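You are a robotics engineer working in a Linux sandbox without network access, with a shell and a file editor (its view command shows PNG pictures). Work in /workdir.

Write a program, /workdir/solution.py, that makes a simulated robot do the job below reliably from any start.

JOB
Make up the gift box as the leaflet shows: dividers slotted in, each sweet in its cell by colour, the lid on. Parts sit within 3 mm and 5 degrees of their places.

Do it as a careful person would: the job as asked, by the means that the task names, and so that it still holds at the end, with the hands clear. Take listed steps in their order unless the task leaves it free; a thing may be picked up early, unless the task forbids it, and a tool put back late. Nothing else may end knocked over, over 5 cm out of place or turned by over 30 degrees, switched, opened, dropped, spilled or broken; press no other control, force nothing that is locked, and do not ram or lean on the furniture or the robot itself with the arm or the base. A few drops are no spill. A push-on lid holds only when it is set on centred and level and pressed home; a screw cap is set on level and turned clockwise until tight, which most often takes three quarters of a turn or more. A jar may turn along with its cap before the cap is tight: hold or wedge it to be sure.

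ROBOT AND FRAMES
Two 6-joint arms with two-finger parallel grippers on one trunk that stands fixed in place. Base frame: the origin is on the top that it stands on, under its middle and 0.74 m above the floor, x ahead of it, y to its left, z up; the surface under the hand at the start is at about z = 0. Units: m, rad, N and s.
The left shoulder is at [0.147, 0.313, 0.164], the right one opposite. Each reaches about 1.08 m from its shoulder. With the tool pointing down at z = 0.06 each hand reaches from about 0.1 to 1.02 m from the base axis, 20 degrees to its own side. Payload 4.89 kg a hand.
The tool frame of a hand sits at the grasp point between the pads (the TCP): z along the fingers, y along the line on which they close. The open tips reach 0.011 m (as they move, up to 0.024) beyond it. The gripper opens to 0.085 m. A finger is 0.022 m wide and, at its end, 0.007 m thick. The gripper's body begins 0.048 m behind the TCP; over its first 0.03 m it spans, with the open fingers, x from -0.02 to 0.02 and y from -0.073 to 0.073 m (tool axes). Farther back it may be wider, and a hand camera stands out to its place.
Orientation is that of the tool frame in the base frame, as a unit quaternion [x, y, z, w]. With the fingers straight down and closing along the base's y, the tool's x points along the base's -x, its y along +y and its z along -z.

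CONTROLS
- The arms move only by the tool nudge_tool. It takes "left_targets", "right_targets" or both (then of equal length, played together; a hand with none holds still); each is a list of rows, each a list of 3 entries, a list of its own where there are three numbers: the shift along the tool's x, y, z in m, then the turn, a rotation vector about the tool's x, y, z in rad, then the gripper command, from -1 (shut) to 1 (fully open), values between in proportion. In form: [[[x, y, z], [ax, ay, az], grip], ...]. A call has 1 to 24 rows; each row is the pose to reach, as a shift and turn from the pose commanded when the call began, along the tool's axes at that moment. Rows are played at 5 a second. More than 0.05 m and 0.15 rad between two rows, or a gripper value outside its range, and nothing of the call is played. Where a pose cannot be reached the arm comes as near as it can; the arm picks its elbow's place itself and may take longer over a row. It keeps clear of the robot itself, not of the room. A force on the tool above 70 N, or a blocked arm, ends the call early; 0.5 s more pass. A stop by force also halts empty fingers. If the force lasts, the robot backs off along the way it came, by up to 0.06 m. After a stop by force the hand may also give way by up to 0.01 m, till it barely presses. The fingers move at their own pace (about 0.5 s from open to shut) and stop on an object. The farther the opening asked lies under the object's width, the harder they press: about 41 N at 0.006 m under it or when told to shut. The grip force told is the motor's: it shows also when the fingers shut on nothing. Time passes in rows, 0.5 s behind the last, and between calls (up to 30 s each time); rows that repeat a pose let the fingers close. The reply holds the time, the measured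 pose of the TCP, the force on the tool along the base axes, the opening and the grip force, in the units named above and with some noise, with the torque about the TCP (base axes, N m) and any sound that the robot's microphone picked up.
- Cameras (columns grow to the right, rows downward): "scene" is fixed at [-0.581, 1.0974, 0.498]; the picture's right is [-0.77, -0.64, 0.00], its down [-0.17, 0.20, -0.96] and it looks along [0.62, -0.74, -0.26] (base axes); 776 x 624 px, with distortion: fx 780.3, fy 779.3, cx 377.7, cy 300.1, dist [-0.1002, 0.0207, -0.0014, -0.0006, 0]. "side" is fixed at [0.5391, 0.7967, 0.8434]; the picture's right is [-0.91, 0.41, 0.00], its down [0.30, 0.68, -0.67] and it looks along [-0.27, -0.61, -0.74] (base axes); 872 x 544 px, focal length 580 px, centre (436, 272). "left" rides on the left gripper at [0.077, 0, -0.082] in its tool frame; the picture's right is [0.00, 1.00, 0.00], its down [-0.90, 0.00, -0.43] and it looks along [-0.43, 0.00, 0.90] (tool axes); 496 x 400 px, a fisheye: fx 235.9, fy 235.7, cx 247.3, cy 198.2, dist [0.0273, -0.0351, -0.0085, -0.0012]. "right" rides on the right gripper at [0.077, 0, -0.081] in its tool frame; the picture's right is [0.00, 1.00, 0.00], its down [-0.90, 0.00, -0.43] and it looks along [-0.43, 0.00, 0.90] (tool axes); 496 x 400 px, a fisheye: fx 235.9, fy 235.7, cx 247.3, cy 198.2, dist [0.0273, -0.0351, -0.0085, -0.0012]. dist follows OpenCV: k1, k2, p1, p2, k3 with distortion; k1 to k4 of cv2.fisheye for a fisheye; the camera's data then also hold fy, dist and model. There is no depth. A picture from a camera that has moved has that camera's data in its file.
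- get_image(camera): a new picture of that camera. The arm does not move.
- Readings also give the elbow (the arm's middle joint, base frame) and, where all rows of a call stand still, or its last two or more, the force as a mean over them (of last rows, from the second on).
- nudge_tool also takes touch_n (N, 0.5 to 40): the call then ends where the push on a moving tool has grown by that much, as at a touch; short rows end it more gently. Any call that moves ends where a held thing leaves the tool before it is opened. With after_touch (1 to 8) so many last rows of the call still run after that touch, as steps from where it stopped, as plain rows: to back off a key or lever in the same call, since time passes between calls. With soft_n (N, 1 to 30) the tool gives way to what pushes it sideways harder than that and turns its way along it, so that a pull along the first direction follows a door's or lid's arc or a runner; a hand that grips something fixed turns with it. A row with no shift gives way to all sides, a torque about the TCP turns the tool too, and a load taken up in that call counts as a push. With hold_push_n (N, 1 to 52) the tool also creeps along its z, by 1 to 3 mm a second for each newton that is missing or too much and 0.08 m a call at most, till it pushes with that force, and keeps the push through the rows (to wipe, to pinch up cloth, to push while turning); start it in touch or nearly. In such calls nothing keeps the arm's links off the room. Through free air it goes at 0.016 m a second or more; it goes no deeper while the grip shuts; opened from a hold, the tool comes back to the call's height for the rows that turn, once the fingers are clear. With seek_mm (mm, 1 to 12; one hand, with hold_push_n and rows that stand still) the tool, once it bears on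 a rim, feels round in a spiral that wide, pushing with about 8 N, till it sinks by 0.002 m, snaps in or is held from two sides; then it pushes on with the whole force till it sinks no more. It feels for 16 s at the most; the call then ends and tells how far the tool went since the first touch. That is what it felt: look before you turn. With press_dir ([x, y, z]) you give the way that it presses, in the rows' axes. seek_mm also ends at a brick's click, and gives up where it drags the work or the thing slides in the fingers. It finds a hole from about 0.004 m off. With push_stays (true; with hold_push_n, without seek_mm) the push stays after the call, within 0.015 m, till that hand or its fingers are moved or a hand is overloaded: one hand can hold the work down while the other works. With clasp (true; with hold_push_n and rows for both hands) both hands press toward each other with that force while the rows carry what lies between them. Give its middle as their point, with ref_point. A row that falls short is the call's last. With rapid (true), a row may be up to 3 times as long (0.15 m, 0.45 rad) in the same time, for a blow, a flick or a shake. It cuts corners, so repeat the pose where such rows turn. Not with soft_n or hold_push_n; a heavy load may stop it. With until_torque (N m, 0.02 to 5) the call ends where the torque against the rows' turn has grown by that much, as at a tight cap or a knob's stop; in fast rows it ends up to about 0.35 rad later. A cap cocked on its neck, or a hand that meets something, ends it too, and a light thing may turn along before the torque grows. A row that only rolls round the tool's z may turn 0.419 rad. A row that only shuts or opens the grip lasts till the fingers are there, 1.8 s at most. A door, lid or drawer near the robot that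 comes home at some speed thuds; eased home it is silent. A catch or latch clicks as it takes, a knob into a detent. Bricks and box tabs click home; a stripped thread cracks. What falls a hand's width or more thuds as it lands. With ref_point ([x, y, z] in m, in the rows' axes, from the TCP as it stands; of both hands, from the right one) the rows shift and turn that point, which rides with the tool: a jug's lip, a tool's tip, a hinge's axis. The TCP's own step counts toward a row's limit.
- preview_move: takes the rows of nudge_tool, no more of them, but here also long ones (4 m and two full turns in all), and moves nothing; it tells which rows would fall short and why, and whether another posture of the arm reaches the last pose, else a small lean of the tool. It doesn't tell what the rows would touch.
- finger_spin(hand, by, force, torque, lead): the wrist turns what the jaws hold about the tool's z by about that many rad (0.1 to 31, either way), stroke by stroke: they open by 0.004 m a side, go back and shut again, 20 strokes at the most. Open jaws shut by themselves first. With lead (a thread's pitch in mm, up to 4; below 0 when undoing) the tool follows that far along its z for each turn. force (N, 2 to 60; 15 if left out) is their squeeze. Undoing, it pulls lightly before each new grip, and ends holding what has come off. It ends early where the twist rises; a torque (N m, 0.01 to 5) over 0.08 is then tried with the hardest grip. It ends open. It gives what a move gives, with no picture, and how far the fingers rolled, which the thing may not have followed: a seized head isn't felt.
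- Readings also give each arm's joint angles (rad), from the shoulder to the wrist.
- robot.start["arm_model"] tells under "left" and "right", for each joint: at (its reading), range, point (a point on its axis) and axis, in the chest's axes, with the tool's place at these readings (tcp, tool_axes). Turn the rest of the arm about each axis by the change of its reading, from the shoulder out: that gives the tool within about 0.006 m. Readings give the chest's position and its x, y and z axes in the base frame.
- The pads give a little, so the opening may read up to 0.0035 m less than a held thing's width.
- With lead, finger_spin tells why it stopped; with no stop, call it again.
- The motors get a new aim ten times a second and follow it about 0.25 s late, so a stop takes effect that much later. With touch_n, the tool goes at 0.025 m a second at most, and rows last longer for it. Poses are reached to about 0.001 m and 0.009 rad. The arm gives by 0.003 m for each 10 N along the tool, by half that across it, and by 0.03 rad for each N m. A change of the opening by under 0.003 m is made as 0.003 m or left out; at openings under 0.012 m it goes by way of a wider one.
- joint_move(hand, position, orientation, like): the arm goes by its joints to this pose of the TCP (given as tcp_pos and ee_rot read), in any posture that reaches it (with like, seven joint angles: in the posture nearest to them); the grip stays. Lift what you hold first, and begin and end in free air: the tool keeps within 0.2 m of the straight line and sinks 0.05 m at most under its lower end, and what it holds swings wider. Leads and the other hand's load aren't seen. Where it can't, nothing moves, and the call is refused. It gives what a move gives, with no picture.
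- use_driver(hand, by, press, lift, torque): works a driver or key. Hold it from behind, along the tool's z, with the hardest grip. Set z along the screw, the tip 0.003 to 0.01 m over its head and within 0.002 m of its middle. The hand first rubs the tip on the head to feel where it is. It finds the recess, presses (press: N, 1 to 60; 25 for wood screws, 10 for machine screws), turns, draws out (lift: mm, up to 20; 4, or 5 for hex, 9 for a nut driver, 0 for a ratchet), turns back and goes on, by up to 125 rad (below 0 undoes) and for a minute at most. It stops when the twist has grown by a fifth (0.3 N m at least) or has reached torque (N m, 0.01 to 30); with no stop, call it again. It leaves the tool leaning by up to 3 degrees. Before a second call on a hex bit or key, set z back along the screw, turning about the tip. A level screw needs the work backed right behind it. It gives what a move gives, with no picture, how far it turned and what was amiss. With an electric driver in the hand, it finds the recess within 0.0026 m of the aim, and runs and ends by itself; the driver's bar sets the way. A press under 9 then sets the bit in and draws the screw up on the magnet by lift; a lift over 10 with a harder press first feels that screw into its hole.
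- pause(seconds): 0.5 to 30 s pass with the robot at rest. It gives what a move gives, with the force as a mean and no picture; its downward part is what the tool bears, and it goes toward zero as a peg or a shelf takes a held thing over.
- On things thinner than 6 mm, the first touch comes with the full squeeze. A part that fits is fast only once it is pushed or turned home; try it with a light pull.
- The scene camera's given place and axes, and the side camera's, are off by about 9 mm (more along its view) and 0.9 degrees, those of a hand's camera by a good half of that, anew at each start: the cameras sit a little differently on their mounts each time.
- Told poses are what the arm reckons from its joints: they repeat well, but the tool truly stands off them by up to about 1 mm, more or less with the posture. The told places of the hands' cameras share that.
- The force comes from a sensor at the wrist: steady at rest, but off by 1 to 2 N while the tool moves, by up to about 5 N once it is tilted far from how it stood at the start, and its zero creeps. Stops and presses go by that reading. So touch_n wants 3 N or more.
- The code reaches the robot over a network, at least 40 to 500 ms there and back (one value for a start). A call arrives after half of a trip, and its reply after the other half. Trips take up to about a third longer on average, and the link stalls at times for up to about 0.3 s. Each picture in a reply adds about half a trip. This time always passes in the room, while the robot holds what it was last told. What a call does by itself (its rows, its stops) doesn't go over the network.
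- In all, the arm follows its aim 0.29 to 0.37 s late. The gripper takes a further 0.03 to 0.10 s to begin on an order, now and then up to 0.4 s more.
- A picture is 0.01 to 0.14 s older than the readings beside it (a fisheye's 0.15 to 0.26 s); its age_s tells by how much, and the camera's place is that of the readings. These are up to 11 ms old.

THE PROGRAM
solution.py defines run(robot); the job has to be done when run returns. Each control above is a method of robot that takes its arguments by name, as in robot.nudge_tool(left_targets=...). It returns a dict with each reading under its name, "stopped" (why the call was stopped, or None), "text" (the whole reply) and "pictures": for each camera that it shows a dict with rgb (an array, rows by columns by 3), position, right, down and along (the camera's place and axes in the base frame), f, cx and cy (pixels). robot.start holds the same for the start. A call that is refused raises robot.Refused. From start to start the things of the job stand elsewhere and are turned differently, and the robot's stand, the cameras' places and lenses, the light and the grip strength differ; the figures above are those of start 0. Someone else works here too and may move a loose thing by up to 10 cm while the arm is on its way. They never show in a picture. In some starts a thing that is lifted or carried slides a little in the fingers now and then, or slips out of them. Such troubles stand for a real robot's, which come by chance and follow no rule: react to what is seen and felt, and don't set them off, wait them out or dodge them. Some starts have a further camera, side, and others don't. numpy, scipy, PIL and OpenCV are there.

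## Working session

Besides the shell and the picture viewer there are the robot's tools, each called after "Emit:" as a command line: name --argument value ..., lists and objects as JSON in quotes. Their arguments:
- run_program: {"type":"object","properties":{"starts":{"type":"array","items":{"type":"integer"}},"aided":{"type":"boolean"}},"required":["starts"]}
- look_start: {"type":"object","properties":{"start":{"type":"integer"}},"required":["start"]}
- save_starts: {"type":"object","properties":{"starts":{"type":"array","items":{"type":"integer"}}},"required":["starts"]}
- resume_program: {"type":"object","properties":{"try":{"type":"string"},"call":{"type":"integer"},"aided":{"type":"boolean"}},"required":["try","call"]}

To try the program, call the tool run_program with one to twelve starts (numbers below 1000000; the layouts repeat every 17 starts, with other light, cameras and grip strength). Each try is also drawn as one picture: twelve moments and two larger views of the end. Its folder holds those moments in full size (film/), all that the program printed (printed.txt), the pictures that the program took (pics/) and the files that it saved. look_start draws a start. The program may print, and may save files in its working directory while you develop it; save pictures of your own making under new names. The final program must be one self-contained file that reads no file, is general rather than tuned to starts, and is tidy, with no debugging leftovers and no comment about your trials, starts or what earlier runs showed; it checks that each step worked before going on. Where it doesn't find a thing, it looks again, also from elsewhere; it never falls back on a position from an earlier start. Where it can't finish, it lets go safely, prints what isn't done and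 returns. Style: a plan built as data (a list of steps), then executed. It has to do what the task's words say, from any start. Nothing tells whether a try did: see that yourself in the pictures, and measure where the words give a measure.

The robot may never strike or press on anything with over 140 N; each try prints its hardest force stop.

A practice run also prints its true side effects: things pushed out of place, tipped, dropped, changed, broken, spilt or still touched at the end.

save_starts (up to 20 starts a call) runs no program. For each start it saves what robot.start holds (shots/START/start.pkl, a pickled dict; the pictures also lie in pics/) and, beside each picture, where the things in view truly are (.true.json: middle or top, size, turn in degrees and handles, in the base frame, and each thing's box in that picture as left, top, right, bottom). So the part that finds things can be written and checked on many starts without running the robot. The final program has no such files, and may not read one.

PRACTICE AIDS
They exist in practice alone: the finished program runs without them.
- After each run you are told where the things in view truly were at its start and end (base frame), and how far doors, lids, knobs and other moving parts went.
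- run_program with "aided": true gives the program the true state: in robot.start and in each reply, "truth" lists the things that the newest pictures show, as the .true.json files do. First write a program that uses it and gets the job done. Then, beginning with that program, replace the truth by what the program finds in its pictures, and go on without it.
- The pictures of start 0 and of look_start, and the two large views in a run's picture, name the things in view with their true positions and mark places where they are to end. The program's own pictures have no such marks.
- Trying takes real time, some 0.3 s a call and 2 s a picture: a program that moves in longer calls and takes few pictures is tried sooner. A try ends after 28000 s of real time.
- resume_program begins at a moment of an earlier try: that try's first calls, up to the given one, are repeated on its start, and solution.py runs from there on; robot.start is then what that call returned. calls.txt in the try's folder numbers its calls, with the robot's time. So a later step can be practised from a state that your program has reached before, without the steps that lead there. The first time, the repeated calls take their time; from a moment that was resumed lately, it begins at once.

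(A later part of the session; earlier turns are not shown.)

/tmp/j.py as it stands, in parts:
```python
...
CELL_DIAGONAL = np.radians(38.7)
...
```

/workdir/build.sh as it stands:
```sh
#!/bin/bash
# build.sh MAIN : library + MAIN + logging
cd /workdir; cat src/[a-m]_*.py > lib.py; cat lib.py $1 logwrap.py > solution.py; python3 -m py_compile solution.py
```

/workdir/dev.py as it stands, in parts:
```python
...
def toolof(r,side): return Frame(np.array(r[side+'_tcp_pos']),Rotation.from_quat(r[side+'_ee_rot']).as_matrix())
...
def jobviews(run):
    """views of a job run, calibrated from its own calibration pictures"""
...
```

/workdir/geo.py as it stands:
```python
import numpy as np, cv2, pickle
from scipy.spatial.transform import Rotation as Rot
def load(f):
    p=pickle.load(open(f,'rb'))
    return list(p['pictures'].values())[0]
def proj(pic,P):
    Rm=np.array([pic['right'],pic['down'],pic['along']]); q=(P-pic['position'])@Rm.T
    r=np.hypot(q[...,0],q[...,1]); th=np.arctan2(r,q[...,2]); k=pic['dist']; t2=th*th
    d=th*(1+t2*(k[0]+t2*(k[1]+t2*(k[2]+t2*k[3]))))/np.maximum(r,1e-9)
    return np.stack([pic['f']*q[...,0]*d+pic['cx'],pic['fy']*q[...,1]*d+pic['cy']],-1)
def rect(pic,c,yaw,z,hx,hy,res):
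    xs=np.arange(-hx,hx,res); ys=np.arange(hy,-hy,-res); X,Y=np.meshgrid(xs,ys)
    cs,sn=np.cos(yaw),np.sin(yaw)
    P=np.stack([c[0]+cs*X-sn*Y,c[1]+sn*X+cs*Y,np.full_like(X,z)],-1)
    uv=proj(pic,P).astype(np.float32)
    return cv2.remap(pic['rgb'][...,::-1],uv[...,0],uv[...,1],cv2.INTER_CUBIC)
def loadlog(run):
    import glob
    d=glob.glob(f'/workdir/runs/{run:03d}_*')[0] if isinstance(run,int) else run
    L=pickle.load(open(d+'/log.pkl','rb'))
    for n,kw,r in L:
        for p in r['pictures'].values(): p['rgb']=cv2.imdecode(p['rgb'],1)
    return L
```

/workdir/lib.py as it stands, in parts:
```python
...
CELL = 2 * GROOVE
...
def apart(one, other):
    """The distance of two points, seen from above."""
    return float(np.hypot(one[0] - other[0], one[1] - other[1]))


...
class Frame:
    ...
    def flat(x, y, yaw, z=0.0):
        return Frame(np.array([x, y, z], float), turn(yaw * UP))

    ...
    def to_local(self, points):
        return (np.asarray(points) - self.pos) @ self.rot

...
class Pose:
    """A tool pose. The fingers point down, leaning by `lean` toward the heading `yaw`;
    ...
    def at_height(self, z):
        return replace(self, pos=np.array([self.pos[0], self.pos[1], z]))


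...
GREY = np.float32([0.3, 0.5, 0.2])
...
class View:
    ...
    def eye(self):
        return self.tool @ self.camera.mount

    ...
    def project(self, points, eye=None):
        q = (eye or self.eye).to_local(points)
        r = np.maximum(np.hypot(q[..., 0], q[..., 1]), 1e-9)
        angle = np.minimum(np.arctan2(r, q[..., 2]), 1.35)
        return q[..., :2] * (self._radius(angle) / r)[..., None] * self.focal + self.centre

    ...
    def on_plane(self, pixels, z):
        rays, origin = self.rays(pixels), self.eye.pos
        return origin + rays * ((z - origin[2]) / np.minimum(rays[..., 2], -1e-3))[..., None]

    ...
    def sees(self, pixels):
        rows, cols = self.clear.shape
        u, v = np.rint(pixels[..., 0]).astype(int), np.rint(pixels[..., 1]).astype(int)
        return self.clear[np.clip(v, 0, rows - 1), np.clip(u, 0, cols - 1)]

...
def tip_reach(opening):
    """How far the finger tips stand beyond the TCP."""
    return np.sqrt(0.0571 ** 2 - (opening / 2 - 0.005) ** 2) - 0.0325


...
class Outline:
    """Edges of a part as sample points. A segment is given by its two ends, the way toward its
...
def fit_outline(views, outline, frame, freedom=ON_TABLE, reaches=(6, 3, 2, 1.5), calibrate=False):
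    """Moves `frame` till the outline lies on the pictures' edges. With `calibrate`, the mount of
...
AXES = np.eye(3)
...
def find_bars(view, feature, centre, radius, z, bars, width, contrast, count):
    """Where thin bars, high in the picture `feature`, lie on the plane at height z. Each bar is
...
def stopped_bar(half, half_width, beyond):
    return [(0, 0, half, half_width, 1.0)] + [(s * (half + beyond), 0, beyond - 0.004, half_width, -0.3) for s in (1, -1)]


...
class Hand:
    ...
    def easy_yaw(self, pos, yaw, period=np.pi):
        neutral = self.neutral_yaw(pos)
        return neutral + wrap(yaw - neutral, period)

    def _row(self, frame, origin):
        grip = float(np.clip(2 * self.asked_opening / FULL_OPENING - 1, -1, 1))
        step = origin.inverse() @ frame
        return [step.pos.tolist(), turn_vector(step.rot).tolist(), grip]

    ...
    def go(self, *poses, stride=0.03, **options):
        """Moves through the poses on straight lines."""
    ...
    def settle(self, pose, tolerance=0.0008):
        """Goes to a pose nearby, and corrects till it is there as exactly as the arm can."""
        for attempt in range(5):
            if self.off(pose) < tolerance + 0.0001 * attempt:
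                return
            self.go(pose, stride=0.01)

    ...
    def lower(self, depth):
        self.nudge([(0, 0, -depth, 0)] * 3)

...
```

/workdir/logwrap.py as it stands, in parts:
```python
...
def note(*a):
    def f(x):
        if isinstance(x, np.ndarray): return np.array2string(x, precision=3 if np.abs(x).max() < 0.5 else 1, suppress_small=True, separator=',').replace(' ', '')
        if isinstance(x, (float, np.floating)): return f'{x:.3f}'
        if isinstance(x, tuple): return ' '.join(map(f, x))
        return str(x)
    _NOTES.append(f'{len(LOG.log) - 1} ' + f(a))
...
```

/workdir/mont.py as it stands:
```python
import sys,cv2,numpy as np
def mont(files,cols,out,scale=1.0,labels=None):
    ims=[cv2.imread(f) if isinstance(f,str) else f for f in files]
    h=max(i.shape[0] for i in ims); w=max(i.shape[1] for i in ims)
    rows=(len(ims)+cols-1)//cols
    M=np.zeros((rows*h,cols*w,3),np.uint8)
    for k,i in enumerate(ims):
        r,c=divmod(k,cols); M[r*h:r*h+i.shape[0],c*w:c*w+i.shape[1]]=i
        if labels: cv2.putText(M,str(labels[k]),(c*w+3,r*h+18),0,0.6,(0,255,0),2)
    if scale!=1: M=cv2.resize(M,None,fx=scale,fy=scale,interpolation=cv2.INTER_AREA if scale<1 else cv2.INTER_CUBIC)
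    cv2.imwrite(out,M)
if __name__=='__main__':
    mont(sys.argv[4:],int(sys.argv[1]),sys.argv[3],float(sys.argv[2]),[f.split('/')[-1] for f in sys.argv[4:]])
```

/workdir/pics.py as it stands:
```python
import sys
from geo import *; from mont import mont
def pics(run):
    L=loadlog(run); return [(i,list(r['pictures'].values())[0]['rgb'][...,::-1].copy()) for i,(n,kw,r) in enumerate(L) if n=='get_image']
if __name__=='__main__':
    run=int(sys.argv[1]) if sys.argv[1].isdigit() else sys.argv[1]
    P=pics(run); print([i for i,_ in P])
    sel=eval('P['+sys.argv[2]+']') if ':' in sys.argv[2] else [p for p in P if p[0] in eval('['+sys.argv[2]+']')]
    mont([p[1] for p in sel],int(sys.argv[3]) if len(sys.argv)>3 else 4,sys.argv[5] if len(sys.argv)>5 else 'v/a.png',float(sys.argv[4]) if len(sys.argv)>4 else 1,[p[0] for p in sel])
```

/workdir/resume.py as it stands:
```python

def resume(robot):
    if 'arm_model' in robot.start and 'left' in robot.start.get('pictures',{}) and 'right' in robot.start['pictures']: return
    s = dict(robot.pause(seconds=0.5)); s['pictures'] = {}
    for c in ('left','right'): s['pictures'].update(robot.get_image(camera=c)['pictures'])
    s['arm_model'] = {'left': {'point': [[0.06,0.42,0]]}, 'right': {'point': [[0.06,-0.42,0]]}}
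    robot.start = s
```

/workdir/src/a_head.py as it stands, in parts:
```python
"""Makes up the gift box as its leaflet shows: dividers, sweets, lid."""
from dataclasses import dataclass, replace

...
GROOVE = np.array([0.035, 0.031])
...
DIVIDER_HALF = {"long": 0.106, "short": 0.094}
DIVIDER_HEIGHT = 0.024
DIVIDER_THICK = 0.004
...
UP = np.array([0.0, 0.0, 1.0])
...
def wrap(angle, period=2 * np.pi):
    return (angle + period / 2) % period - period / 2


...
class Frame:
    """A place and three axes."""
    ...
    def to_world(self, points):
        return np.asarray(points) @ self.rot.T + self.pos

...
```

```bash
cd /workdir; python3 - <<'E'
from dev import *
for s in (1,2,3,5,8,9,13,14):
    L=pickle.load(open(f'runs/015_start{s}/log.pkl','rb'))
    lf=[t for n,kw,r in L for t in r.get('truth') or [] if 'leaflet' in t['name']]
    print(s,lf[0] if lf else None)
    for n,kw,r in L:
        if r.get('stopped') and ('blocked' in r['stopped'] or '70 N' in r['stopped']):
            T=toolof(r,'right'); print('   ',T.pos.round(3),(T.pos-0.242*T.rot[:,2]).round(3))
E
cat > t.py <<'E'
from dev import *
out=[];D=[]
for s in (1,2,3,5,6,7,8,9,11,13,14,16):
    run=f'runs/015_start{s}'; V,L=jobviews(run)
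    notes=[l.split() for l in open(run+'/notes.txt')]
    for k,w in enumerate(notes):
        if w[1]=='DROP':
            i0=int(w[0]); i1=[int(u[0]) for u in notes[k+1:] if u[1] in('SEEN','T')][0]
            W=[V[i] for i in sorted(V) if i0<i<=i1]
            if not W: continue
            p=np.array(eval(w[5])); 
            c=[t for v in W for t in v.truth if t['name'].startswith(w[2])]
            t=min(c,key=lambda t:apart(t['centre'],p))
            print(s,w[2],len(W),p,t['centre'],t['yaw'],t['tilt'],t['foot_top_z'])
            D.append((s,w[2],p,t,W)); out.append(cv2.resize(W[0].raw[20:330,70:430,::-1],None,fx=.7,fy=.7,interpolation=cv2.INTER_AREA))
for d in D:
    for v in d[4]: v.rgb=v.rgb.astype(np.float16); del v.grey, v.log
pickle.dump(D,open('v/drops.pkl','wb'))
mont(out,7,'v/a.png',1,list(range(len(out))))
E
python3 t.py
```

```text
1 {'name': 'gift box leaflet', 'centre': [0.61, 0.184, 0.133], 'size': [0.42, 0.193, 0.265], 'yaw': -87.0, 'tilt': 0, 'foot_top_z': [0.0, 0.265]}
    [ 0.548 -0.029  0.157] [ 0.693 -0.028  0.35 ]
    [ 0.531 -0.155  0.156] [ 0.681 -0.155  0.346]
2 {'name': 'gift box leaflet', 'centre': [0.572, 0.163, 0.133], 'size': [0.42, 0.193, 0.265], 'yaw': -89.0, 'tilt': 0, 'foot_top_z': [0.0, 0.265]}
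    [ 0.489 -0.177  0.159] [ 0.632 -0.178  0.354]
    [ 0.488 -0.073  0.159] [ 0.631 -0.074  0.354]
3 {'name': 'gift box leaflet', 'centre': [0.592, -0.059, 0.133], 'size': [0.42, 0.193, 0.265], 'yaw': -85.0, 'tilt': 0, 'foot_top_z': [0.0, 0.265]}
    [ 0.526 -0.174  0.152] [ 0.681 -0.174  0.338]
5 {'name': 'gift box leaflet', 'centre': [0.611, 0.079, 0.133], 'size': [0.42, 0.193, 0.265], 'yaw': -88.0, 'tilt': 0, 'foot_top_z': [0.0, 0.265]}
    [ 0.561 -0.017  0.16 ] [ 0.694 -0.017  0.362]
    [ 0.525 -0.167  0.151] [ 0.681 -0.166  0.337]
    [ 0.544 -0.074  0.157] [ 0.693 -0.073  0.348]
8 {'name': 'gift box leaflet', 'centre': [0.622, -0.069, 0.133], 'size': [0.42, 0.193, 0.265], 'yaw': -88.0, 'tilt': 0, 'foot_top_z': [0.0, 0.265]}
    [ 0.536 -0.111  0.157] [ 0.682 -0.111  0.35 ]
    [ 0.543 -0.082  0.155] [ 0.693 -0.08   0.344]
9 {'name': 'gift box leaflet', 'centre': [0.611, -0.011, 0.133], 'size': [0.42, 0.193, 0.265], 'yaw': -89.0, 'tilt': 0, 'foot_top_z': [0.0, 0.265]}
    [ 0.528 -0.186  0.154] [ 0.681 -0.186  0.341]
    [ 0.528 -0.139  0.152] [ 0.681 -0.139  0.339]
13 {'name': 'gift box leaflet', 'centre': [0.599, 0.082, 0.133], 'size': [0.42, 0.193, 0.265], 'yaw': -89.0, 'tilt': 0, 'foot_top_z': [0.0, 0.265]}
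    [0.539 0.008 0.152] [0.693 0.009 0.338]
    [ 0.542 -0.068  0.158] [ 0.682 -0.068  0.355]
    [ 0.545 -0.103  0.154] [ 0.694 -0.103  0.345]
14 {'name': 'gift box leaflet', 'centre': [0.607, -0.02, 0.133], 'size': [0.42, 0.193, 0.265], 'yaw': -88.0, 'tilt': 0, 'foot_top_z': [0.0, 0.265]}
    [ 0.528 -0.146  0.152] [ 0.681 -0.145  0.339]
1 long 1 [ 0.36  -0.017  0.089] [0.36, -0.017, 0.018] -4.0 0 [0.006, 0.03]
1 short 1 [ 0.351 -0.146  0.09 ] [0.338, -0.193, 0.012] -119.0 180 [0.0, 0.024]
1 short 3 [ 0.324 -0.072  0.09 ] [0.324, -0.17, 0.022] -119.0 174 [0.0, 0.045]
2 long 3 [ 0.263 -0.188  0.09 ] [0.215, -0.178, 0.002] -81.0 90 [0.0, 0.004]
2 short 1 [ 0.321 -0.16   0.09 ] [0.25, -0.171, 0.012] -76.0 180 [0.0, 0.024]
2 short 1 [ 0.321 -0.056  0.09 ] [0.312, -0.12, 0.03] -107.0 97 [0.0, 0.061]
3 long 3 [ 0.309 -0.169  0.088] [0.306, -0.294, 0.033] -91.0 88 [0.008, 0.059]
3 short 1 [ 0.332 -0.172  0.09 ] [0.346, -0.16, 0.029] -28.0 75 [0.006, 0.052]
3 short 3 [ 0.322 -0.2    0.09 ] [0.339, -0.182, 0.033] -26.0 71 [0.006, 0.061]
5 long 3 [ 0.325 -0.103  0.09 ] [0.343, -0.199, 0.026] -104.0 93 [0.0, 0.051]
5 long 1 [0.393 0.009 0.09 ] [0.37, 0.002, 0.03] -86.0 83 [0.006, 0.055]
5 short 1 [ 0.33  -0.166  0.09 ] [0.338, -0.244, 0.021] -96.0 90 [0.0, 0.042]
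5 short 1 [ 0.354 -0.063  0.091] [0.338, -0.117, 0.045] -165.0 95 [0.008, 0.081]
6 long 3 [0.323 0.046 0.089] [0.261, 0.046, 0.018] -89.0 0 [0.006, 0.03]
6 short 3 [ 0.312 -0.156  0.09 ] [0.334, -0.212, 0.002] -107.0 90 [0.0, 0.004]
6 short 3 [ 0.307 -0.113  0.091] [0.325, -0.165, 0.005] -78.0 87 [0.0, 0.011]
7 long 3 [ 0.32  -0.249  0.087] [0.259, -0.301, 0.029] -61.0 0 [0.017, 0.041]
8 long 3 [ 0.324 -0.119  0.089] [0.388, -0.065, 0.018] 92.0 0 [0.006, 0.03]
8 short 1 [ 0.359 -0.1    0.089] [0.369, -0.086, 0.029] -6.0 92 [0.006, 0.053]
8 short 1 [ 0.347 -0.074  0.09 ] [0.361, -0.079, 0.032] -64.0 79 [0.016, 0.047]
9 long 3 [ 0.321 -0.211  0.088] [0.272, -0.238, 0.012] -28.0 180 [0.0, 0.024]
9 short 1 [ 0.338 -0.183  0.09 ] [0.341, -0.17, 0.036] 44.0 106 [0.006, 0.067]
9 short 1 [ 0.338 -0.135  0.09 ] [0.344, -0.145, 0.034] -63.0 80 [0.006, 0.062]
11 long 3 [ 0.284 -0.081  0.09 ] [0.294, -0.082, 0.029] -154.0 93 [0.006, 0.052]
11 short 3 [ 0.312 -0.079  0.091] [0.255, -0.054, 0.016] 53.0 70 [0.006, 0.026]
11 short 3 [ 0.288 -0.172  0.089] [0.3, -0.194, 0.002] 4.0 90 [0.0, 0.004]
13 long 1 [0.333 0.009 0.09 ] [0.33, -0.051, 0.046] -88.0 16 [0.006, 0.086]
13 long 1 [ 0.378 -0.048  0.09 ] [0.341, -0.027, 0.032] -71.0 95 [0.006, 0.058]
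13 short 3 [ 0.245 -0.248  0.09 ] [0.254, -0.24, 0.02] -82.0 180 [0.008, 0.032]
13 short 1 [ 0.35  -0.094  0.09 ] [0.337, -0.133, 0.043] -125.0 92 [0.002, 0.084]
14 long 3 [ 0.293 -0.134  0.09 ] [0.291, -0.143, 0.041] 69.0 85 [0.029, 0.054]
14 short 1 [ 0.333 -0.144  0.09 ] [0.335, -0.146, 0.039] -7.0 87 [0.021, 0.056]
14 short 3 [ 0.313 -0.167  0.089] [0.335, -0.146, 0.039] -8.0 87 [0.021, 0.056]
16 long 3 [ 0.294 -0.074  0.089] [0.299, -0.168, 0.026] -26.0 105 [0.0, 0.053]
16 long 3 [ 0.306 -0.128  0.091] [0.3, -0.168, 0.026] -25.0 103 [0.0, 0.052]
16 short 3 [ 0.321 -0.169  0.09 ] [0.332, -0.207, 0.023] -35.0 89 [0.0, 0.047]
16 short 3 [ 0.291 -0.147  0.09 ] [0.317, -0.176, 0.031] 5.0 95 [0.011, 0.052]
```

View /workdir/v/a.png

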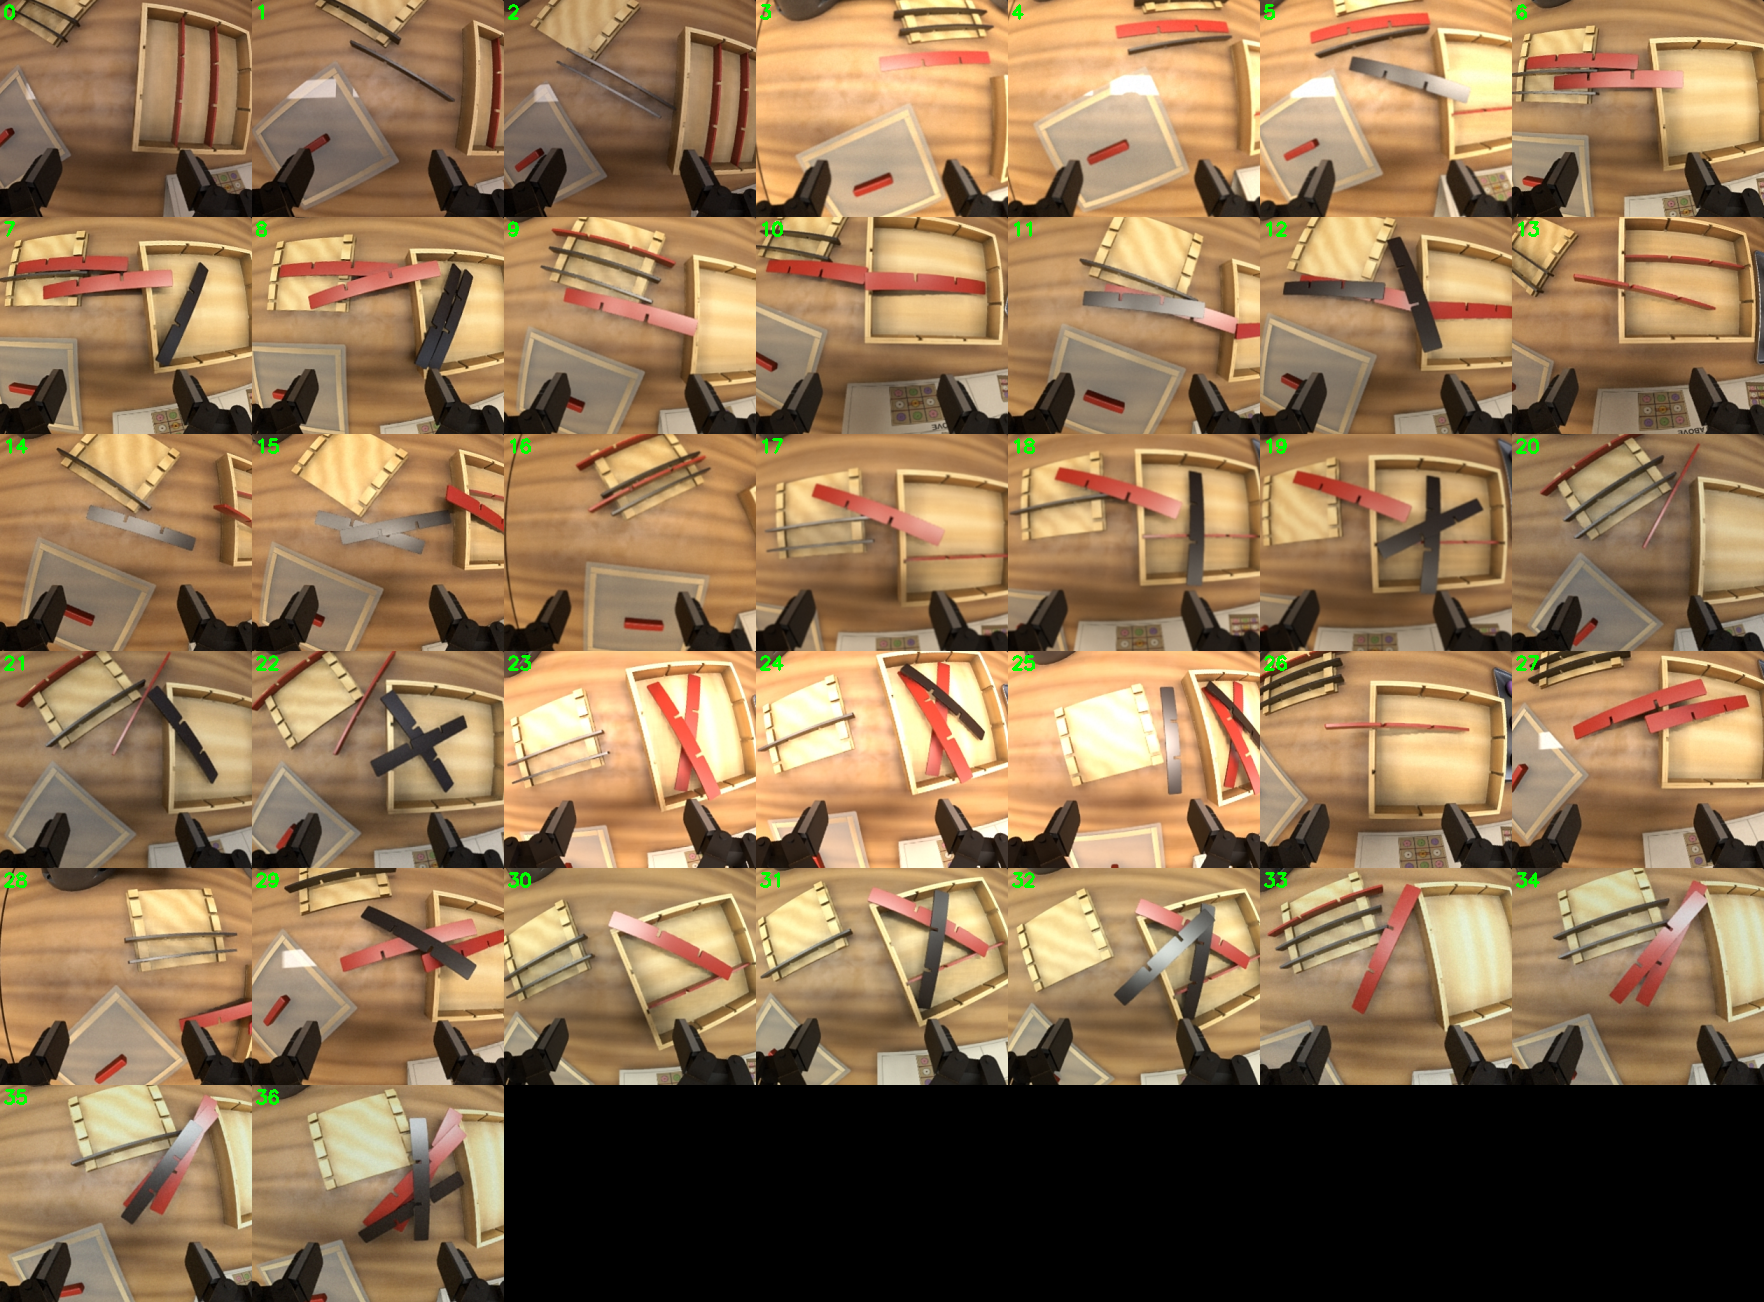

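```bash
cd /workdir; cat > src/c_stray.py <<'E'


# ---------------------------------------------------------------- dividers that have fallen

def slab_outline(kind):
    """A divider's silhouette from any side."""
    half = np.array([DIVIDER_HALF[kind], DIVIDER_THICK / 2, DIVIDER_HEIGHT / 2])
    segments = []
    for i, j, k in permutations(range(3)):
        for shown, hidden in product((AXES[i], -AXES[i]), (AXES[j], -AXES[j])):
            middle, reach = (shown + hidden + UP) * half, AXES[k] * (half[k] - 0.001)
            segments.append((middle - reach, middle + reach, shown + hidden, shown, hidden))
    return Outline(segments, -0.6 * DIVIDER_TINT[kind])


DIVIDER_TINT = {"long": np.float32([1, -2, 1]), "short": np.float32([-1, 0, 1])}
SLAB = {kind: slab_outline(kind) for kind in DIVIDER_HALF}
ANY_WAY = (0.01, 0.01, 0.01, 0.3, 0.1, 0.1)


def middle_of(divider):
    return divider.to_world(DIVIDER_HEIGHT / 2 * UP)


def trace_axis(views, ridges, half, guesses):
    """Moves guesses of a bar's two ends till the bar lies on the ridges in all pictures."""
    random = np.random.default_rng(0)
    ticks = np.r_[np.linspace(-half + 0.003, half - 0.003, 16), -half - 0.008, half + 0.008]
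    weights = np.r_[np.ones(16), -1.5, -1.5]
    for _ in range(8):
        middles, ways = guesses.mean(1), guesses[:, 1] - guesses[:, 0]
        ways /= np.linalg.norm(ways, axis=1, keepdims=True)
        points = middles[:, None] + ticks[:, None] * ways[:, None]
        scores = -500 * np.maximum(-points[:, :16, 2].min(1), 0)
        for view, ridge in zip(views, ridges):
            pixels = view.project(points).astype(np.float32)
            scores += cv2.remap(ridge, pixels[..., 0], pixels[..., 1], cv2.INTER_LINEAR) @ weights
        best = np.argsort(-scores)[:60]
        ends = (middles[best, None] + np.array([[-half], [half]]) * ways[best, None]).reshape(-1, 6)
        guesses = random.multivariate_normal(ends.mean(0), 2 * np.cov(ends.T) + 1e-6 * np.eye(6), 600).reshape(-1, 2, 3)
    return ends.mean(0).reshape(2, 3)


def find_strays(views, kind, centre, radius):
    """Fits of the dividers of this kind, however they lie, from pictures taken from several sides."""
    half, random = DIVIDER_HALF[kind], np.random.default_rng(0)
    features = [cv2.blur(view.log, (2, 2)) @ DIVIDER_TINT[kind] for view in views]
    ridges = [cv2.GaussianBlur(view.clear * np.tanh(cv2.morphologyEx(feature, cv2.MORPH_TOPHAT, np.ones((35, 35))) / 0.4),
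                               (0, 0), 2.5).astype(np.float32) for view, feature in zip(views, features)]
    axes, fits = [], []
    for view, feature in zip(views, features):
        for _, bar in find_bars(view, feature, centre, radius, 0.025, stopped_bar(half, 0.003, 0.012), 0.05, 0.4, 3):
            ends = bar.to_world([[-half, 0, 0.025], [half, 0, 0.025]])
            guesses = view.on_plane(view.project(ends), random.uniform(0, 0.08, (2000, 2)))
            guesses += random.normal(0, 0.004, guesses.shape) + random.normal(0, 0.01, (2000, 1, 1)) * bar.rot[:, 0]
            start, end = trace_axis(views, ridges, half, guesses)
            if all(np.abs(start + end - a - b).max() > 0.008 for a, b in axes):
                axes.append((start, end))
    for start, end in axes:
        way = (end - start) / np.linalg.norm(end - start)
        for roll in np.radians([0, 35, 90, 145]):
            rot = Rotation.from_euler("ZYX", [np.arctan2(way[1], way[0]), -np.arcsin(way[2]), roll]).as_matrix()
            frame = Frame((start + end) / 2 - DIVIDER_HEIGHT / 2 * rot[:, 2], rot)
            fits.append(fit_outline(views, SLAB[kind], frame, ANY_WAY, (7, 5, 3, 2, 1.5)))
    strays = []
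    for fit in sorted(fits, key=lambda fit: -fit.support):
        if fit.support > 0.45 and all(np.linalg.norm(middle_of(fit.frame) - middle_of(other.frame)) > 0.02 for other in strays):
            strays.append(fit)
    return strays


def notch_side(views, kind, divider):
    """Above zero if the divider's notches open toward its z, below zero if they open the other way."""
    notch, total = GROOVE[int(kind == "short")], 0.0
    for view in views:
        for x, (z, side) in product((notch, -notch), ((0.02, 1), (0.004, -1))):
            pixels = view.project(divider.to_world([[x + dx, 0, z + dz] for dx in (0, 0.007, -0.007)
                                                    for dz in (-0.002, 0, 0.002)])).astype(np.float32)[None]
            if view.sees(pixels).all():
                gap, *flanks = cv2.remap(view.log, pixels[..., 0], pixels[..., 1], cv2.INTER_LINEAR).reshape(3, 3, 3).mean(1)
                total += side * min(np.linalg.norm(gap - flank) for flank in flanks)
    return total
E
sed -i 's/^from dataclasses import dataclass, replace/from dataclasses import dataclass, replace\nfrom itertools import permutations, product/' src/a_head.py; ./build.sh job.py
cat >> dev.py <<'E'
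def drops():
    D=pickle.load(open('v/drops.pkl','rb'))
    for d in D:
        for v in d[4]: v.rgb=v.rgb.astype(np.float32); v.grey=v.rgb@GREY; v.log=np.log(v.rgb+8)
    return D
E
cat > t.py <<'E'
from dev import *
import time
np.set_printoptions(precision=1,suppress=True,linewidth=200)
out=[]
for n,(s,kind,p,t,W) in enumerate(drops()):
    if len(W)<3: continue
    t0=time.time(); S=find_strays(W,kind,p,0.16)
    T={tuple(u['centre']):u for v in W for u in v.truth if u['name'].startswith(kind)}
    print(n,s,kind,'%.1fs'%(time.time()-t0),'truth',[(u['tilt'],u['centre'][2]) for u in T.values()])
    im=None
    for f in S:
        m=middle_of(f.frame); u=min(T.values(),key=lambda u:np.linalg.norm(u['centre']-m)); ns=notch_side(W,kind,f.frame)
        z=f.frame.rot[:,2]*np.sign(ns)
        print('    sup %.2f n %d'%(f.support,f.count),(m-u['centre'])*1000,'tilt %.0f/%d'%(np.degrees(np.arccos(z[2])),u['tilt']),'dyaw %.1f'%np.degrees(wrap(f.frame.yaw-np.radians(u['yaw']),np.pi)),'notch %.2f'%ns)
E
python3 t.py
```

```text
2 1 short 1.2s truth [(180, 0.012), (174, 0.022)]
    sup 0.74 n 252 [ 0.3  0.7 -0.6] tilt 178/180 dyaw 0.4 notch -0.95
    sup 0.49 n 168 [ -5.1  12.9 -24.8] tilt 8/180 dyaw 1.2 notch 0.02
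3 2 long 1.4s truth [(90, 0.002), (0, 0.018)]
    sup 0.75 n 283 [-0.  -1.1  0.7] tilt 82/90 dyaw 0.8 notch -2.04
6 3 long 1.0s truth [(90, 0.018), (88, 0.033)]
    sup 0.88 n 333 [ 0.1 -0.4  0.4] tilt 93/88 dyaw -0.4 notch -3.85
8 3 short 1.3s truth [(71, 0.033), (75, 0.028)]
    sup 0.57 n 183 [0.6 0.3 0.3] tilt 73/75 dyaw -0.1 notch -2.08
    sup 0.56 n 185 [-0.8 -0.6  1.3] tilt 74/71 dyaw -0.2 notch -2.94
9 5 long 0.9s truth [(93, 0.026), (0, 0.02)]
    sup 0.97 n 365 [ 0.4 -1.2  0.4] tilt 88/93 dyaw -0.2 notch 6.31
    sup 0.77 n 291 [-1.5 -1.6 -0.9] tilt 5/0 dyaw 0.3 notch 4.36
13 6 long 1.0s truth [(16, 0.047), (0, 0.018)]
    sup 0.94 n 355 [-0.5 -1.  -0.2] tilt 17/16 dyaw 0.4 notch 5.54
    sup 0.84 n 318 [ 0.1 -4.4  1. ] tilt 0/0 dyaw -0.2 notch -2.99
    sup 0.56 n 212 [-59.9 -13.4 -27.8] tilt 1/16 dyaw 10.9 notch -1.31
14 6 short 1.2s truth [(90, 0.002), (180, 0.02)]
    sup 0.97 n 331 [ 0.  -0.4  0.1] tilt 92/90 dyaw 0.6 notch -3.66
    sup 0.73 n 251 [ 0.4 -0.7 -0. ] tilt 179/180 dyaw -0.3 notch 1.08
15 6 short 1.1s truth [(90, 0.002), (87, 0.005)]
    sup 0.74 n 248 [-0.4 -0.6  0.2] tilt 95/90 dyaw 0.5 notch -2.11
    sup 0.69 n 236 [ 0.1 -1.3 -0. ] tilt 86/87 dyaw -0.1 notch 3.09
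16 7 long 0.8s truth [(0, 0.02), (0, 0.029)]
    sup 0.83 n 298 [0.  0.  0.4] tilt 1/0 dyaw 0.2 notch -5.62
    sup 0.72 n 274 [-2.  -2.5 -0.3] tilt 12/0 dyaw 0.2 notch -5.63
17 8 long 1.0s truth [(96, 0.037), (0, 0.018)]
    sup 0.89 n 337 [ 0.5 -0.1  0.3] tilt 92/96 dyaw -0.1 notch 2.90
    sup 0.83 n 312 [-0.4 -0.3  2. ] tilt 2/0 dyaw 0.3 notch 2.95
    sup 0.63 n 238 [19.2 43.9 12.5] tilt 91/96 dyaw -0.1 notch 0.03
    sup 0.54 n 204 [ 4.2  7.2 20.2] tilt 151/0 dyaw 0.3 notch -0.08
20 9 long 1.0s truth [(0, 0.02), (180, 0.012)]
    sup 0.85 n 321 [0.  0.4 2.4] tilt 180/180 dyaw -0.2 notch -4.22
23 11 long 1.0s truth [(90, 0.008), (93, 0.029)]
    sup 0.89 n 335 [-0.  -0.3  0.5] tilt 96/93 dyaw 0.6 notch -5.18
    sup 0.74 n 281 [-0.7 -0.5 -0.2] tilt 92/90 dyaw 0.3 notch 0.99
24 11 short 1.3s truth [(180, 0.02), (70, 0.016)]
    sup 0.74 n 242 [-80.8 -28.8  29.9] tilt 50/70 dyaw 50.5 notch 1.61
    sup 0.73 n 251 [ 13.8 103.2  23.3] tilt 138/70 dyaw -39.5 notch -0.15
    sup 0.60 n 206 [ 57.3 -82.   38.6] tilt 37/70 dyaw -39.5 notch -0.08
    sup 0.58 n 199 [ 34.3 -87.6  38.5] tilt 38/70 dyaw -39.5 notch -0.20
    sup 0.57 n 196 [14.3 95.  41.8] tilt 5/70 dyaw -39.5 notch -0.14
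    sup 0.50 n 166 [130.9  24.4  38.9] tilt 147/70 dyaw 50.6 notch -0.18
25 11 short 1.2s truth [(90, 0.002), (70, 0.016)]
    sup 0.95 n 320 [-0.1 -0.5 -0.4] tilt 88/90 dyaw 0.4 notch -2.09
    sup 0.58 n 197 [-12.1  49.4  54.1] tilt 21/90 dyaw 9.5 notch -0.45
28 13 short 1.1s truth [(180, 0.029), (180, 0.02)]
    sup 0.80 n 273 [-1.  -1.2 -2.1] tilt 178/180 dyaw 1.2 notch 3.89
    sup 0.78 n 266 [-4.3 -1.1 -7.8] tilt 167/180 dyaw 0.4 notch 4.39
30 14 long 1.0s truth [(0, 0.018), (85, 0.041)]
    sup 0.90 n 334 [ 0.2 -0.3  1.7] tilt 89/85 dyaw 0.2 notch -4.41
    sup 0.70 n 264 [0.1 1.  2.2] tilt 5/0 dyaw -0.1 notch -1.98
32 14 short 1.0s truth [(87, 0.039), (92, 0.05)]
    sup 0.78 n 266 [-0.5  0.3 -0.1] tilt 97/92 dyaw 0.2 notch -4.10
    sup 0.73 n 240 [ 0.6 -0.4  0.3] tilt 82/87 dyaw 0.7 notch 3.30
33 16 long 1.2s truth [(105, 0.026), (0, 0.02)]
    sup 0.95 n 359 [-0.4 -1.8  0.4] tilt 106/105 dyaw 0.6 notch -4.50
    sup 0.75 n 282 [-21.7   8.4   5.3] tilt 108/105 dyaw 0.6 notch -0.01
    sup 0.52 n 196 [-11.9  49.   13.2] tilt 46/0 dyaw -1.0 notch 0.06
34 16 long 1.1s truth [(103, 0.026), (93, 0.026)]
    sup 0.71 n 270 [-0.9 -1.4  1.6] tilt 99/93 dyaw 0.6 notch -7.99
    sup 0.68 n 256 [-1.3 -1.6  0.9] tilt 104/103 dyaw -0.1 notch -3.43
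35 16 short 1.1s truth [(89, 0.023), (180, 0.02)]
    sup 0.87 n 296 [-0.4 -1.6  0.5] tilt 87/89 dyaw 0.1 notch 2.39
    sup 0.60 n 201 [-21.6  13.2   6.5] tilt 85/89 dyaw 0.2 notch 0.11
36 16 short 1.0s truth [(104, 0.017), (95, 0.031)]
    sup 0.73 n 242 [-0.9 -0.9  1.4] tilt 98/95 dyaw -0.1 notch 3.15
    sup 0.70 n 239 [-1.6 -1.3  1. ] tilt 107/104 dyaw 0.0 notch -4.38
    sup 0.64 n 202 [-133.8  152.8   16.5] tilt 138/95 dyaw -83.0 notch -1.23
```

```bash
cd /workdir; grep -n 'STEP put the' runs/014_start0/notes.txt; tail -n +385 runs/014_start0/calls.txt | head -12 | cut -c1-100
cat > exp.py <<'E'

def run(robot):
    resume(robot)
    hand = Hand(robot, 'left'); rng = np.random.default_rng(3)
    def truth():
        return robot.get_image(camera='left')['truth']
    def sweets(): return [t for t in truth() if 'mochi' in t['name']]
    def quiet(f, *a, **k):
        try: f(*a, **k)
        except Trouble as t: note('T', str(t)[:90])
    hand.go(hand.pose.at_height(0.12))
    b = [t for t in truth() if 'wooden' in t['name']][0]; box = Frame.flat(*b['centre'][:2], np.radians(b['yaw']))
    def near(p): return min(sweets(), key=lambda t: apart(t['centre'], p))
    def show(tag, p):
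        t = near(p); note(tag, t['name'][:6], box.to_local(t['centre']) * 1000, t['tilt'], t['foot_top_z']); return np.array(t['centre'])
    p = box.to_world([0, 0, 0]); p = show('at', p)
    for opening, force, dx, dy in ((0, 1.5, 8, 0), (0, 3, -8, 0), (0, 1.5, 0, 6), (0, 3, 0, -6), (0.02, 1.5, 8, 0), (0.02, 1.5, -8, 6), (0.028, 1.0, 8, -6), (0.028, 1.0, -8, 0)):
        hand.asked_opening = opening
        reach = tip_reach(opening)
        hand.go(Pose(np.array([p[0], p[1], 0.041 + reach]), box.yaw)); hand.settle(Pose(np.array([p[0], p[1], 0.039 + reach]), box.yaw))
        hand.lower(0); free = hand.force[2]
        for k in range(14):
            hand.lower(0.001 if hand.force[2] - free < 0.6 else 0.0005)
            if hand.force[2] - free > force: break
        note('pressed', opening, hand.pose.pos[2] - reach, hand.force[2] - free, hand.opening)
        step = box.rot @ [dx / 1000, dy / 1000, 0]
        quiet(hand.nudge, [(*(step * t), 0) for t in (0.2, 0.4, 0.6, 0.8, 1, 1, 1)])
        note('dragged', dx, dy, hand.force[2] - free); show('during', p)
        quiet(hand.nudge, [(0, 0, z, 0) for z in (0.002, 0.005, 0.01, 0.02, 0.03, 0.03)])
        p = show('after', p)
    for n in range(7):
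        hand.go(hand.pose.at_height(0.13), Pose(box.pos + [0.04, 0.12, 0.2], 0, -0.2))
        S = [t for t in sweets() if t['tilt'] == 0 and t['foot_top_z'][0] < 0.007]
        out = [t for t in S if np.abs(box.to_local(t['centre'])[:2]).max() > 0.13 and t['centre'][0] > 0.3]
        mid = [t for t in S if np.abs(wrap(box.to_local(t['centre'])[:2], CELL)).max() < 0.002 and t not in out]
        if not out + mid: break
        t = (out + mid)[0]; p = np.array(t['centre']); yaw = hand.easy_yaw(p, box.yaw + np.pi / 2 + CELL_DIAGONAL)
        hand.asked_opening = 0.052 if t in out else 0.045
        grip = Pose(np.array([p[0], p[1], t['foot_top_z'][0] + 0.0265]), yaw)
        hand.go(grip.at_height(0.1)); hand.settle(grip.at_height(0.07)); quiet(hand.go, grip, stride=0.004, touch_n=4)
        quiet(hand.set_opening, 0.038); note('hold', hand.opening, hand.squeeze)
        quiet(hand.go, grip.at_height(0.0845), stride=0.01)
        q = box.to_world([rng.uniform(-0.1, 0.1), rng.uniform(-0.06, 0.1), 0.0845])
        quiet(hand.go, Pose(q + [0, 0.06, 0], yaw))
        rows = []
        for k in range(4):
            hand.asked_opening = 0.038 if k < 1 else 0.048
            rows.append(hand._row(Pose(q + [0, 0.03 - 0.03 * k, 0], yaw).frame, hand.tool))
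        quiet(hand._play, rows); hand.lower(0); hand.lower(0)
        hand.go(hand.pose.at_height(0.14)); hand.asked_opening = 0.085
        for dy in (0.07, -0.07):
            hand.go(Pose(q + [0.05, dy, 0.06], 0, -0.3)); S = sweets()
        note('DROP', t['name'][:6], box.to_local(q) * 1000)
        for u in S:
            l = box.to_local(u['centre'])
            if u['tilt'] or u['foot_top_z'][0] > 0.007 or (np.abs(wrap(l[:2], CELL)).max() > 0.002 and np.abs(l[:2]).max() < 0.17): note('   ', u['name'][:6], l * 1000, u['tilt'], u['foot_top_z'])
E
sed '/^def run(robot)/,$d' job.py > /tmp/j.py; cat /tmp/j.py resume.py exp.py > /tmp/m.py; ./build.sh /tmp/m.py
```

```text
156:231 STEP put the pink sweet in row 1, cell 1
172:268 STEP put the green sweet in row 1, cell 2
188:293 STEP put the purple sweet in row 1, cell 3
204:319 STEP put the white sweet in row 2, cell 1
220:344 STEP put the yellow sweet in row 2, cell 2
236:370 STEP put the white sweet in row 2, cell 3
252:395 STEP put the purple sweet in row 3, cell 1
268:420 STEP put the green sweet in row 3, cell 2
295:470 STEP put the pink sweet in row 3, cell 3
312:498 STEP put the lid on
385 551.8 s nudge_tool
386 553.2 s nudge_tool
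387 554.5 s nudge_tool
388 555.9 s nudge_tool
389 557.2 s nudge_tool
390 558.6 s nudge_tool
391 560.0 s nudge_tool
392 560.1 s get_image
393 561.6 s nudge_tool
394 564.6 s nudge_tool
395 564.7 s get_image
396 565.0 s preview_move
```

Emit:
resume_program --try "014_start0" --call 370 --aided true

```text
start 0: the program ran to its end; ended at 805 s after 189 calls; force stops 0; side effects: none; picture: runs/016_start0/film.png
truly, at the start (base frame, m): wooden gift box middle [0.345, 0.048, 0.023], turned 8.0 degrees; long divider middle [0.138, -0.176, 0.02], turned -95.0 degrees; short divider middle [0.206, -0.181, 0.02], turned -95.0 degrees; long divider middle [0.172, -0.178, 0.02], turned -95.0 degrees; short divider middle [0.24, -0.184, 0.02], turned -95.0 degrees; pink mochi sweet middle [0.45, 0.407, 0.02], turned -90.0 degrees; green mochi sweet middle [0.376, 0.48, 0.02], turned -53.0 degrees; purple mochi sweet middle [0.303, 0.332, 0.02], turned -16.0 degrees; white mochi sweet middle [0.376, 0.406, 0.02], turned 21.0 degrees; yellow mochi sweet middle [0.302, 0.48, 0.02], turned 58.0 degrees; white mochi sweet middle [0.451, 0.333, 0.02], turned 95.0 degrees; purple mochi sweet middle [0.377, 0.332, 0.02], turned 132.0 degrees; green mochi sweet middle [0.302, 0.406, 0.02], turned 169.0 degrees; pink mochi sweet middle [0.45, 0.481, 0.02], turned -154.0 degrees; clear lid middle [0.48, -0.245, 0.016], turned 9.0 degrees; gift box leaflet middle [0.625, 0.159, 0.133], turned -89.0 degrees
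truly, at the end (base frame, m): wooden gift box middle [0.345, 0.049, 0.023], turned 8.0 degrees; long divider middle [0.349, 0.018, 0.018], turned -172.0 degrees; short divider middle [0.38, 0.054, 0.018], turned -82.0 degrees; long divider middle [0.341, 0.08, 0.018], turned -172.0 degrees; short divider middle [0.311, 0.044, 0.018], turned -82.0 degrees; pink mochi sweet middle [0.269, 0.102, 0.022], turned -151.0 degrees; green mochi sweet middle [0.427, 0.063, 0.023], turned -95.0 degrees; purple mochi sweet middle [0.288, -0.034, 0.025], turned 7.0 degrees; white mochi sweet middle [0.39, 0.126, 0.036], turned -7.0 degrees; yellow mochi sweet middle [0.341, 0.038, 0.022], turned -36.0 degrees; white mochi sweet middle [0.285, 0.031, 0.022], turned 53.0 degrees; purple mochi sweet middle [0.42, 0.116, 0.022], turned 179.0 degrees; green mochi sweet middle [0.26, 0.055, 0.04], turned 176.0 degrees; pink mochi sweet middle [0.359, 0.063, 0.04], turned 179.0 degrees; clear lid middle [0.48, -0.245, 0.016], turned 9.0 degrees; gift box leaflet middle [0.625, 0.159, 0.133], turned -89.0 degrees
```

```bash
cd /workdir; cat runs/016_start0/notes.txt | cut -d' ' -f2- | cut -c1-110; python3 pics.py runs/016_start0 "-23::3" 4 0.8
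```

```text
at yellow [-0.1,-1.,22.] 0 [0.006, 0.037]
pressed 0 0.037 2.800 0.000
dragged 8 0 3.190
during yellow [7.9,-1.1,22.] 0 [0.006, 0.037]
after yellow [7.9,-1.1,22.] 0 [0.006, 0.037]
pressed 0 0.037 5.080 0.000
dragged -8 0 5.150
during yellow [0.,0.,22.] 0 [0.006, 0.037]
after yellow [-1.,0.1,22.] 0 [0.006, 0.037]
pressed 0 0.037 1.660 0.000
dragged 0 6 3.450
during yellow [-0.3,5.1,22.] 0 [0.006, 0.037]
after yellow [-0.3,5.1,22.] 0 [0.006, 0.037]
pressed 0 0.037 3.240 0.000
dragged 0 -6 1.020
during yellow [1.,-0.1,22.] 0 [0.006, 0.037]
after yellow [0.,0.,22.] 0 [0.006, 0.037]
pressed 0.020 0.035 1.970 0.020
dragged 8 0 2.430
during yellow [7.9,-1.1,22.] 0 [0.006, 0.037]
after yellow [7.9,-1.1,22.] 0 [0.006, 0.037]
pressed 0.020 0.035 2.350 0.020
dragged -8 6 2.890
during yellow [-0.4,4.1,22.] 0 [0.006, 0.037]
after yellow [-0.3,5.1,22.] 0 [0.006, 0.037]
pressed 0.028 0.034 2.630 0.028
dragged 8 -6 2.110
during yellow [7.9,-1.1,22.] 0 [0.006, 0.037]
after yellow [7.9,-1.1,22.] 0 [0.006, 0.037]
pressed 0.028 0.033 4.340 0.028
dragged -8 0 2.180
during yellow [0.9,-1.1,22.] 0 [0.006, 0.037]
after yellow [-0.1,-1.,22.] 0 [0.006, 0.037]
hold 0.040 4.300
DROP purple [-82.9,-22.1,84.5]
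    purple [-68.,-74.3,25.] 91 [-0.003, 0.054]
    white  [-68.3,2.5,22.] 0 [0.006, 0.037]
hold 0.040 3.600
DROP white  [60.3,33.1,84.5]
    purple [-68.,-74.3,25.] 91 [-0.003, 0.054]
    white  [48.3,71.,46.] 40 [0.02, 0.072]
    white  [-68.3,2.5,22.] 0 [0.006, 0.037]
hold 0.040 4.700
DROP green  [-81.2,9.3,84.5]
    pink m [-67.9,63.1,22.] 0 [0.006, 0.037]
    purple [-68.,-74.3,25.] 91 [-0.003, 0.054]
    white  [48.3,71.,46.] 40 [0.02, 0.072]
    white  [-61.9,-9.5,22.] 0 [0.006, 0.037]
    green  [-83.3,17.8,40.] 44 [0.011, 0.068]
hold 0.039 2.200
DROP pink m [-4.2,-34.4,84.5]
    pink m [-67.9,63.1,22.] 0 [0.006, 0.037]
    purple [-68.,-74.3,25.] 91 [-0.003, 0.054]
    white  [55.3,70.,36.] 59 [0.01, 0.063]
    yellow [-5.5,-10.3,22.] 0 [0.006, 0.037]
    white  [-61.9,-9.5,22.] 0 [0.006, 0.037]
    purple [83.6,55.9,22.] 0 [0.006, 0.037]
    green  [-83.3,17.8,40.] 44 [0.011, 0.068]
    pink m [15.8,11.9,40.] 50 [0.008, 0.071]
hold 0.038 0.300
DROP green  [46.9,-41.8,84.5]
    pink m [-67.9,63.1,22.] 0 [0.006, 0.037]
    green  [83.2,2.5,23.] 160 [-0.002, 0.047]
    purple [-68.,-74.3,25.] 91 [-0.003, 0.054]
    white  [55.3,70.,36.] 59 [0.01, 0.063]
    yellow [-5.5,-10.3,22.] 0 [0.006, 0.037]
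    white  [-61.9,-9.5,22.] 0 [0.006, 0.037]
    purple [83.6,55.9,22.] 0 [0.006, 0.037]
    green  [-83.3,17.8,40.] 44 [0.011, 0.068]
    pink m [15.8,11.9,40.] 50 [0.008, 0.071]
[2, 3, 5, 6, 14, 16, 27, 29, 39, 41, 50, 52, 63, 65, 76, 78, 90, 92, 105, 107, 109, 121, 123, 125, 137, 139, 141, 153, 155, 157, 169, 171, 173, 185, 187, 189]
```

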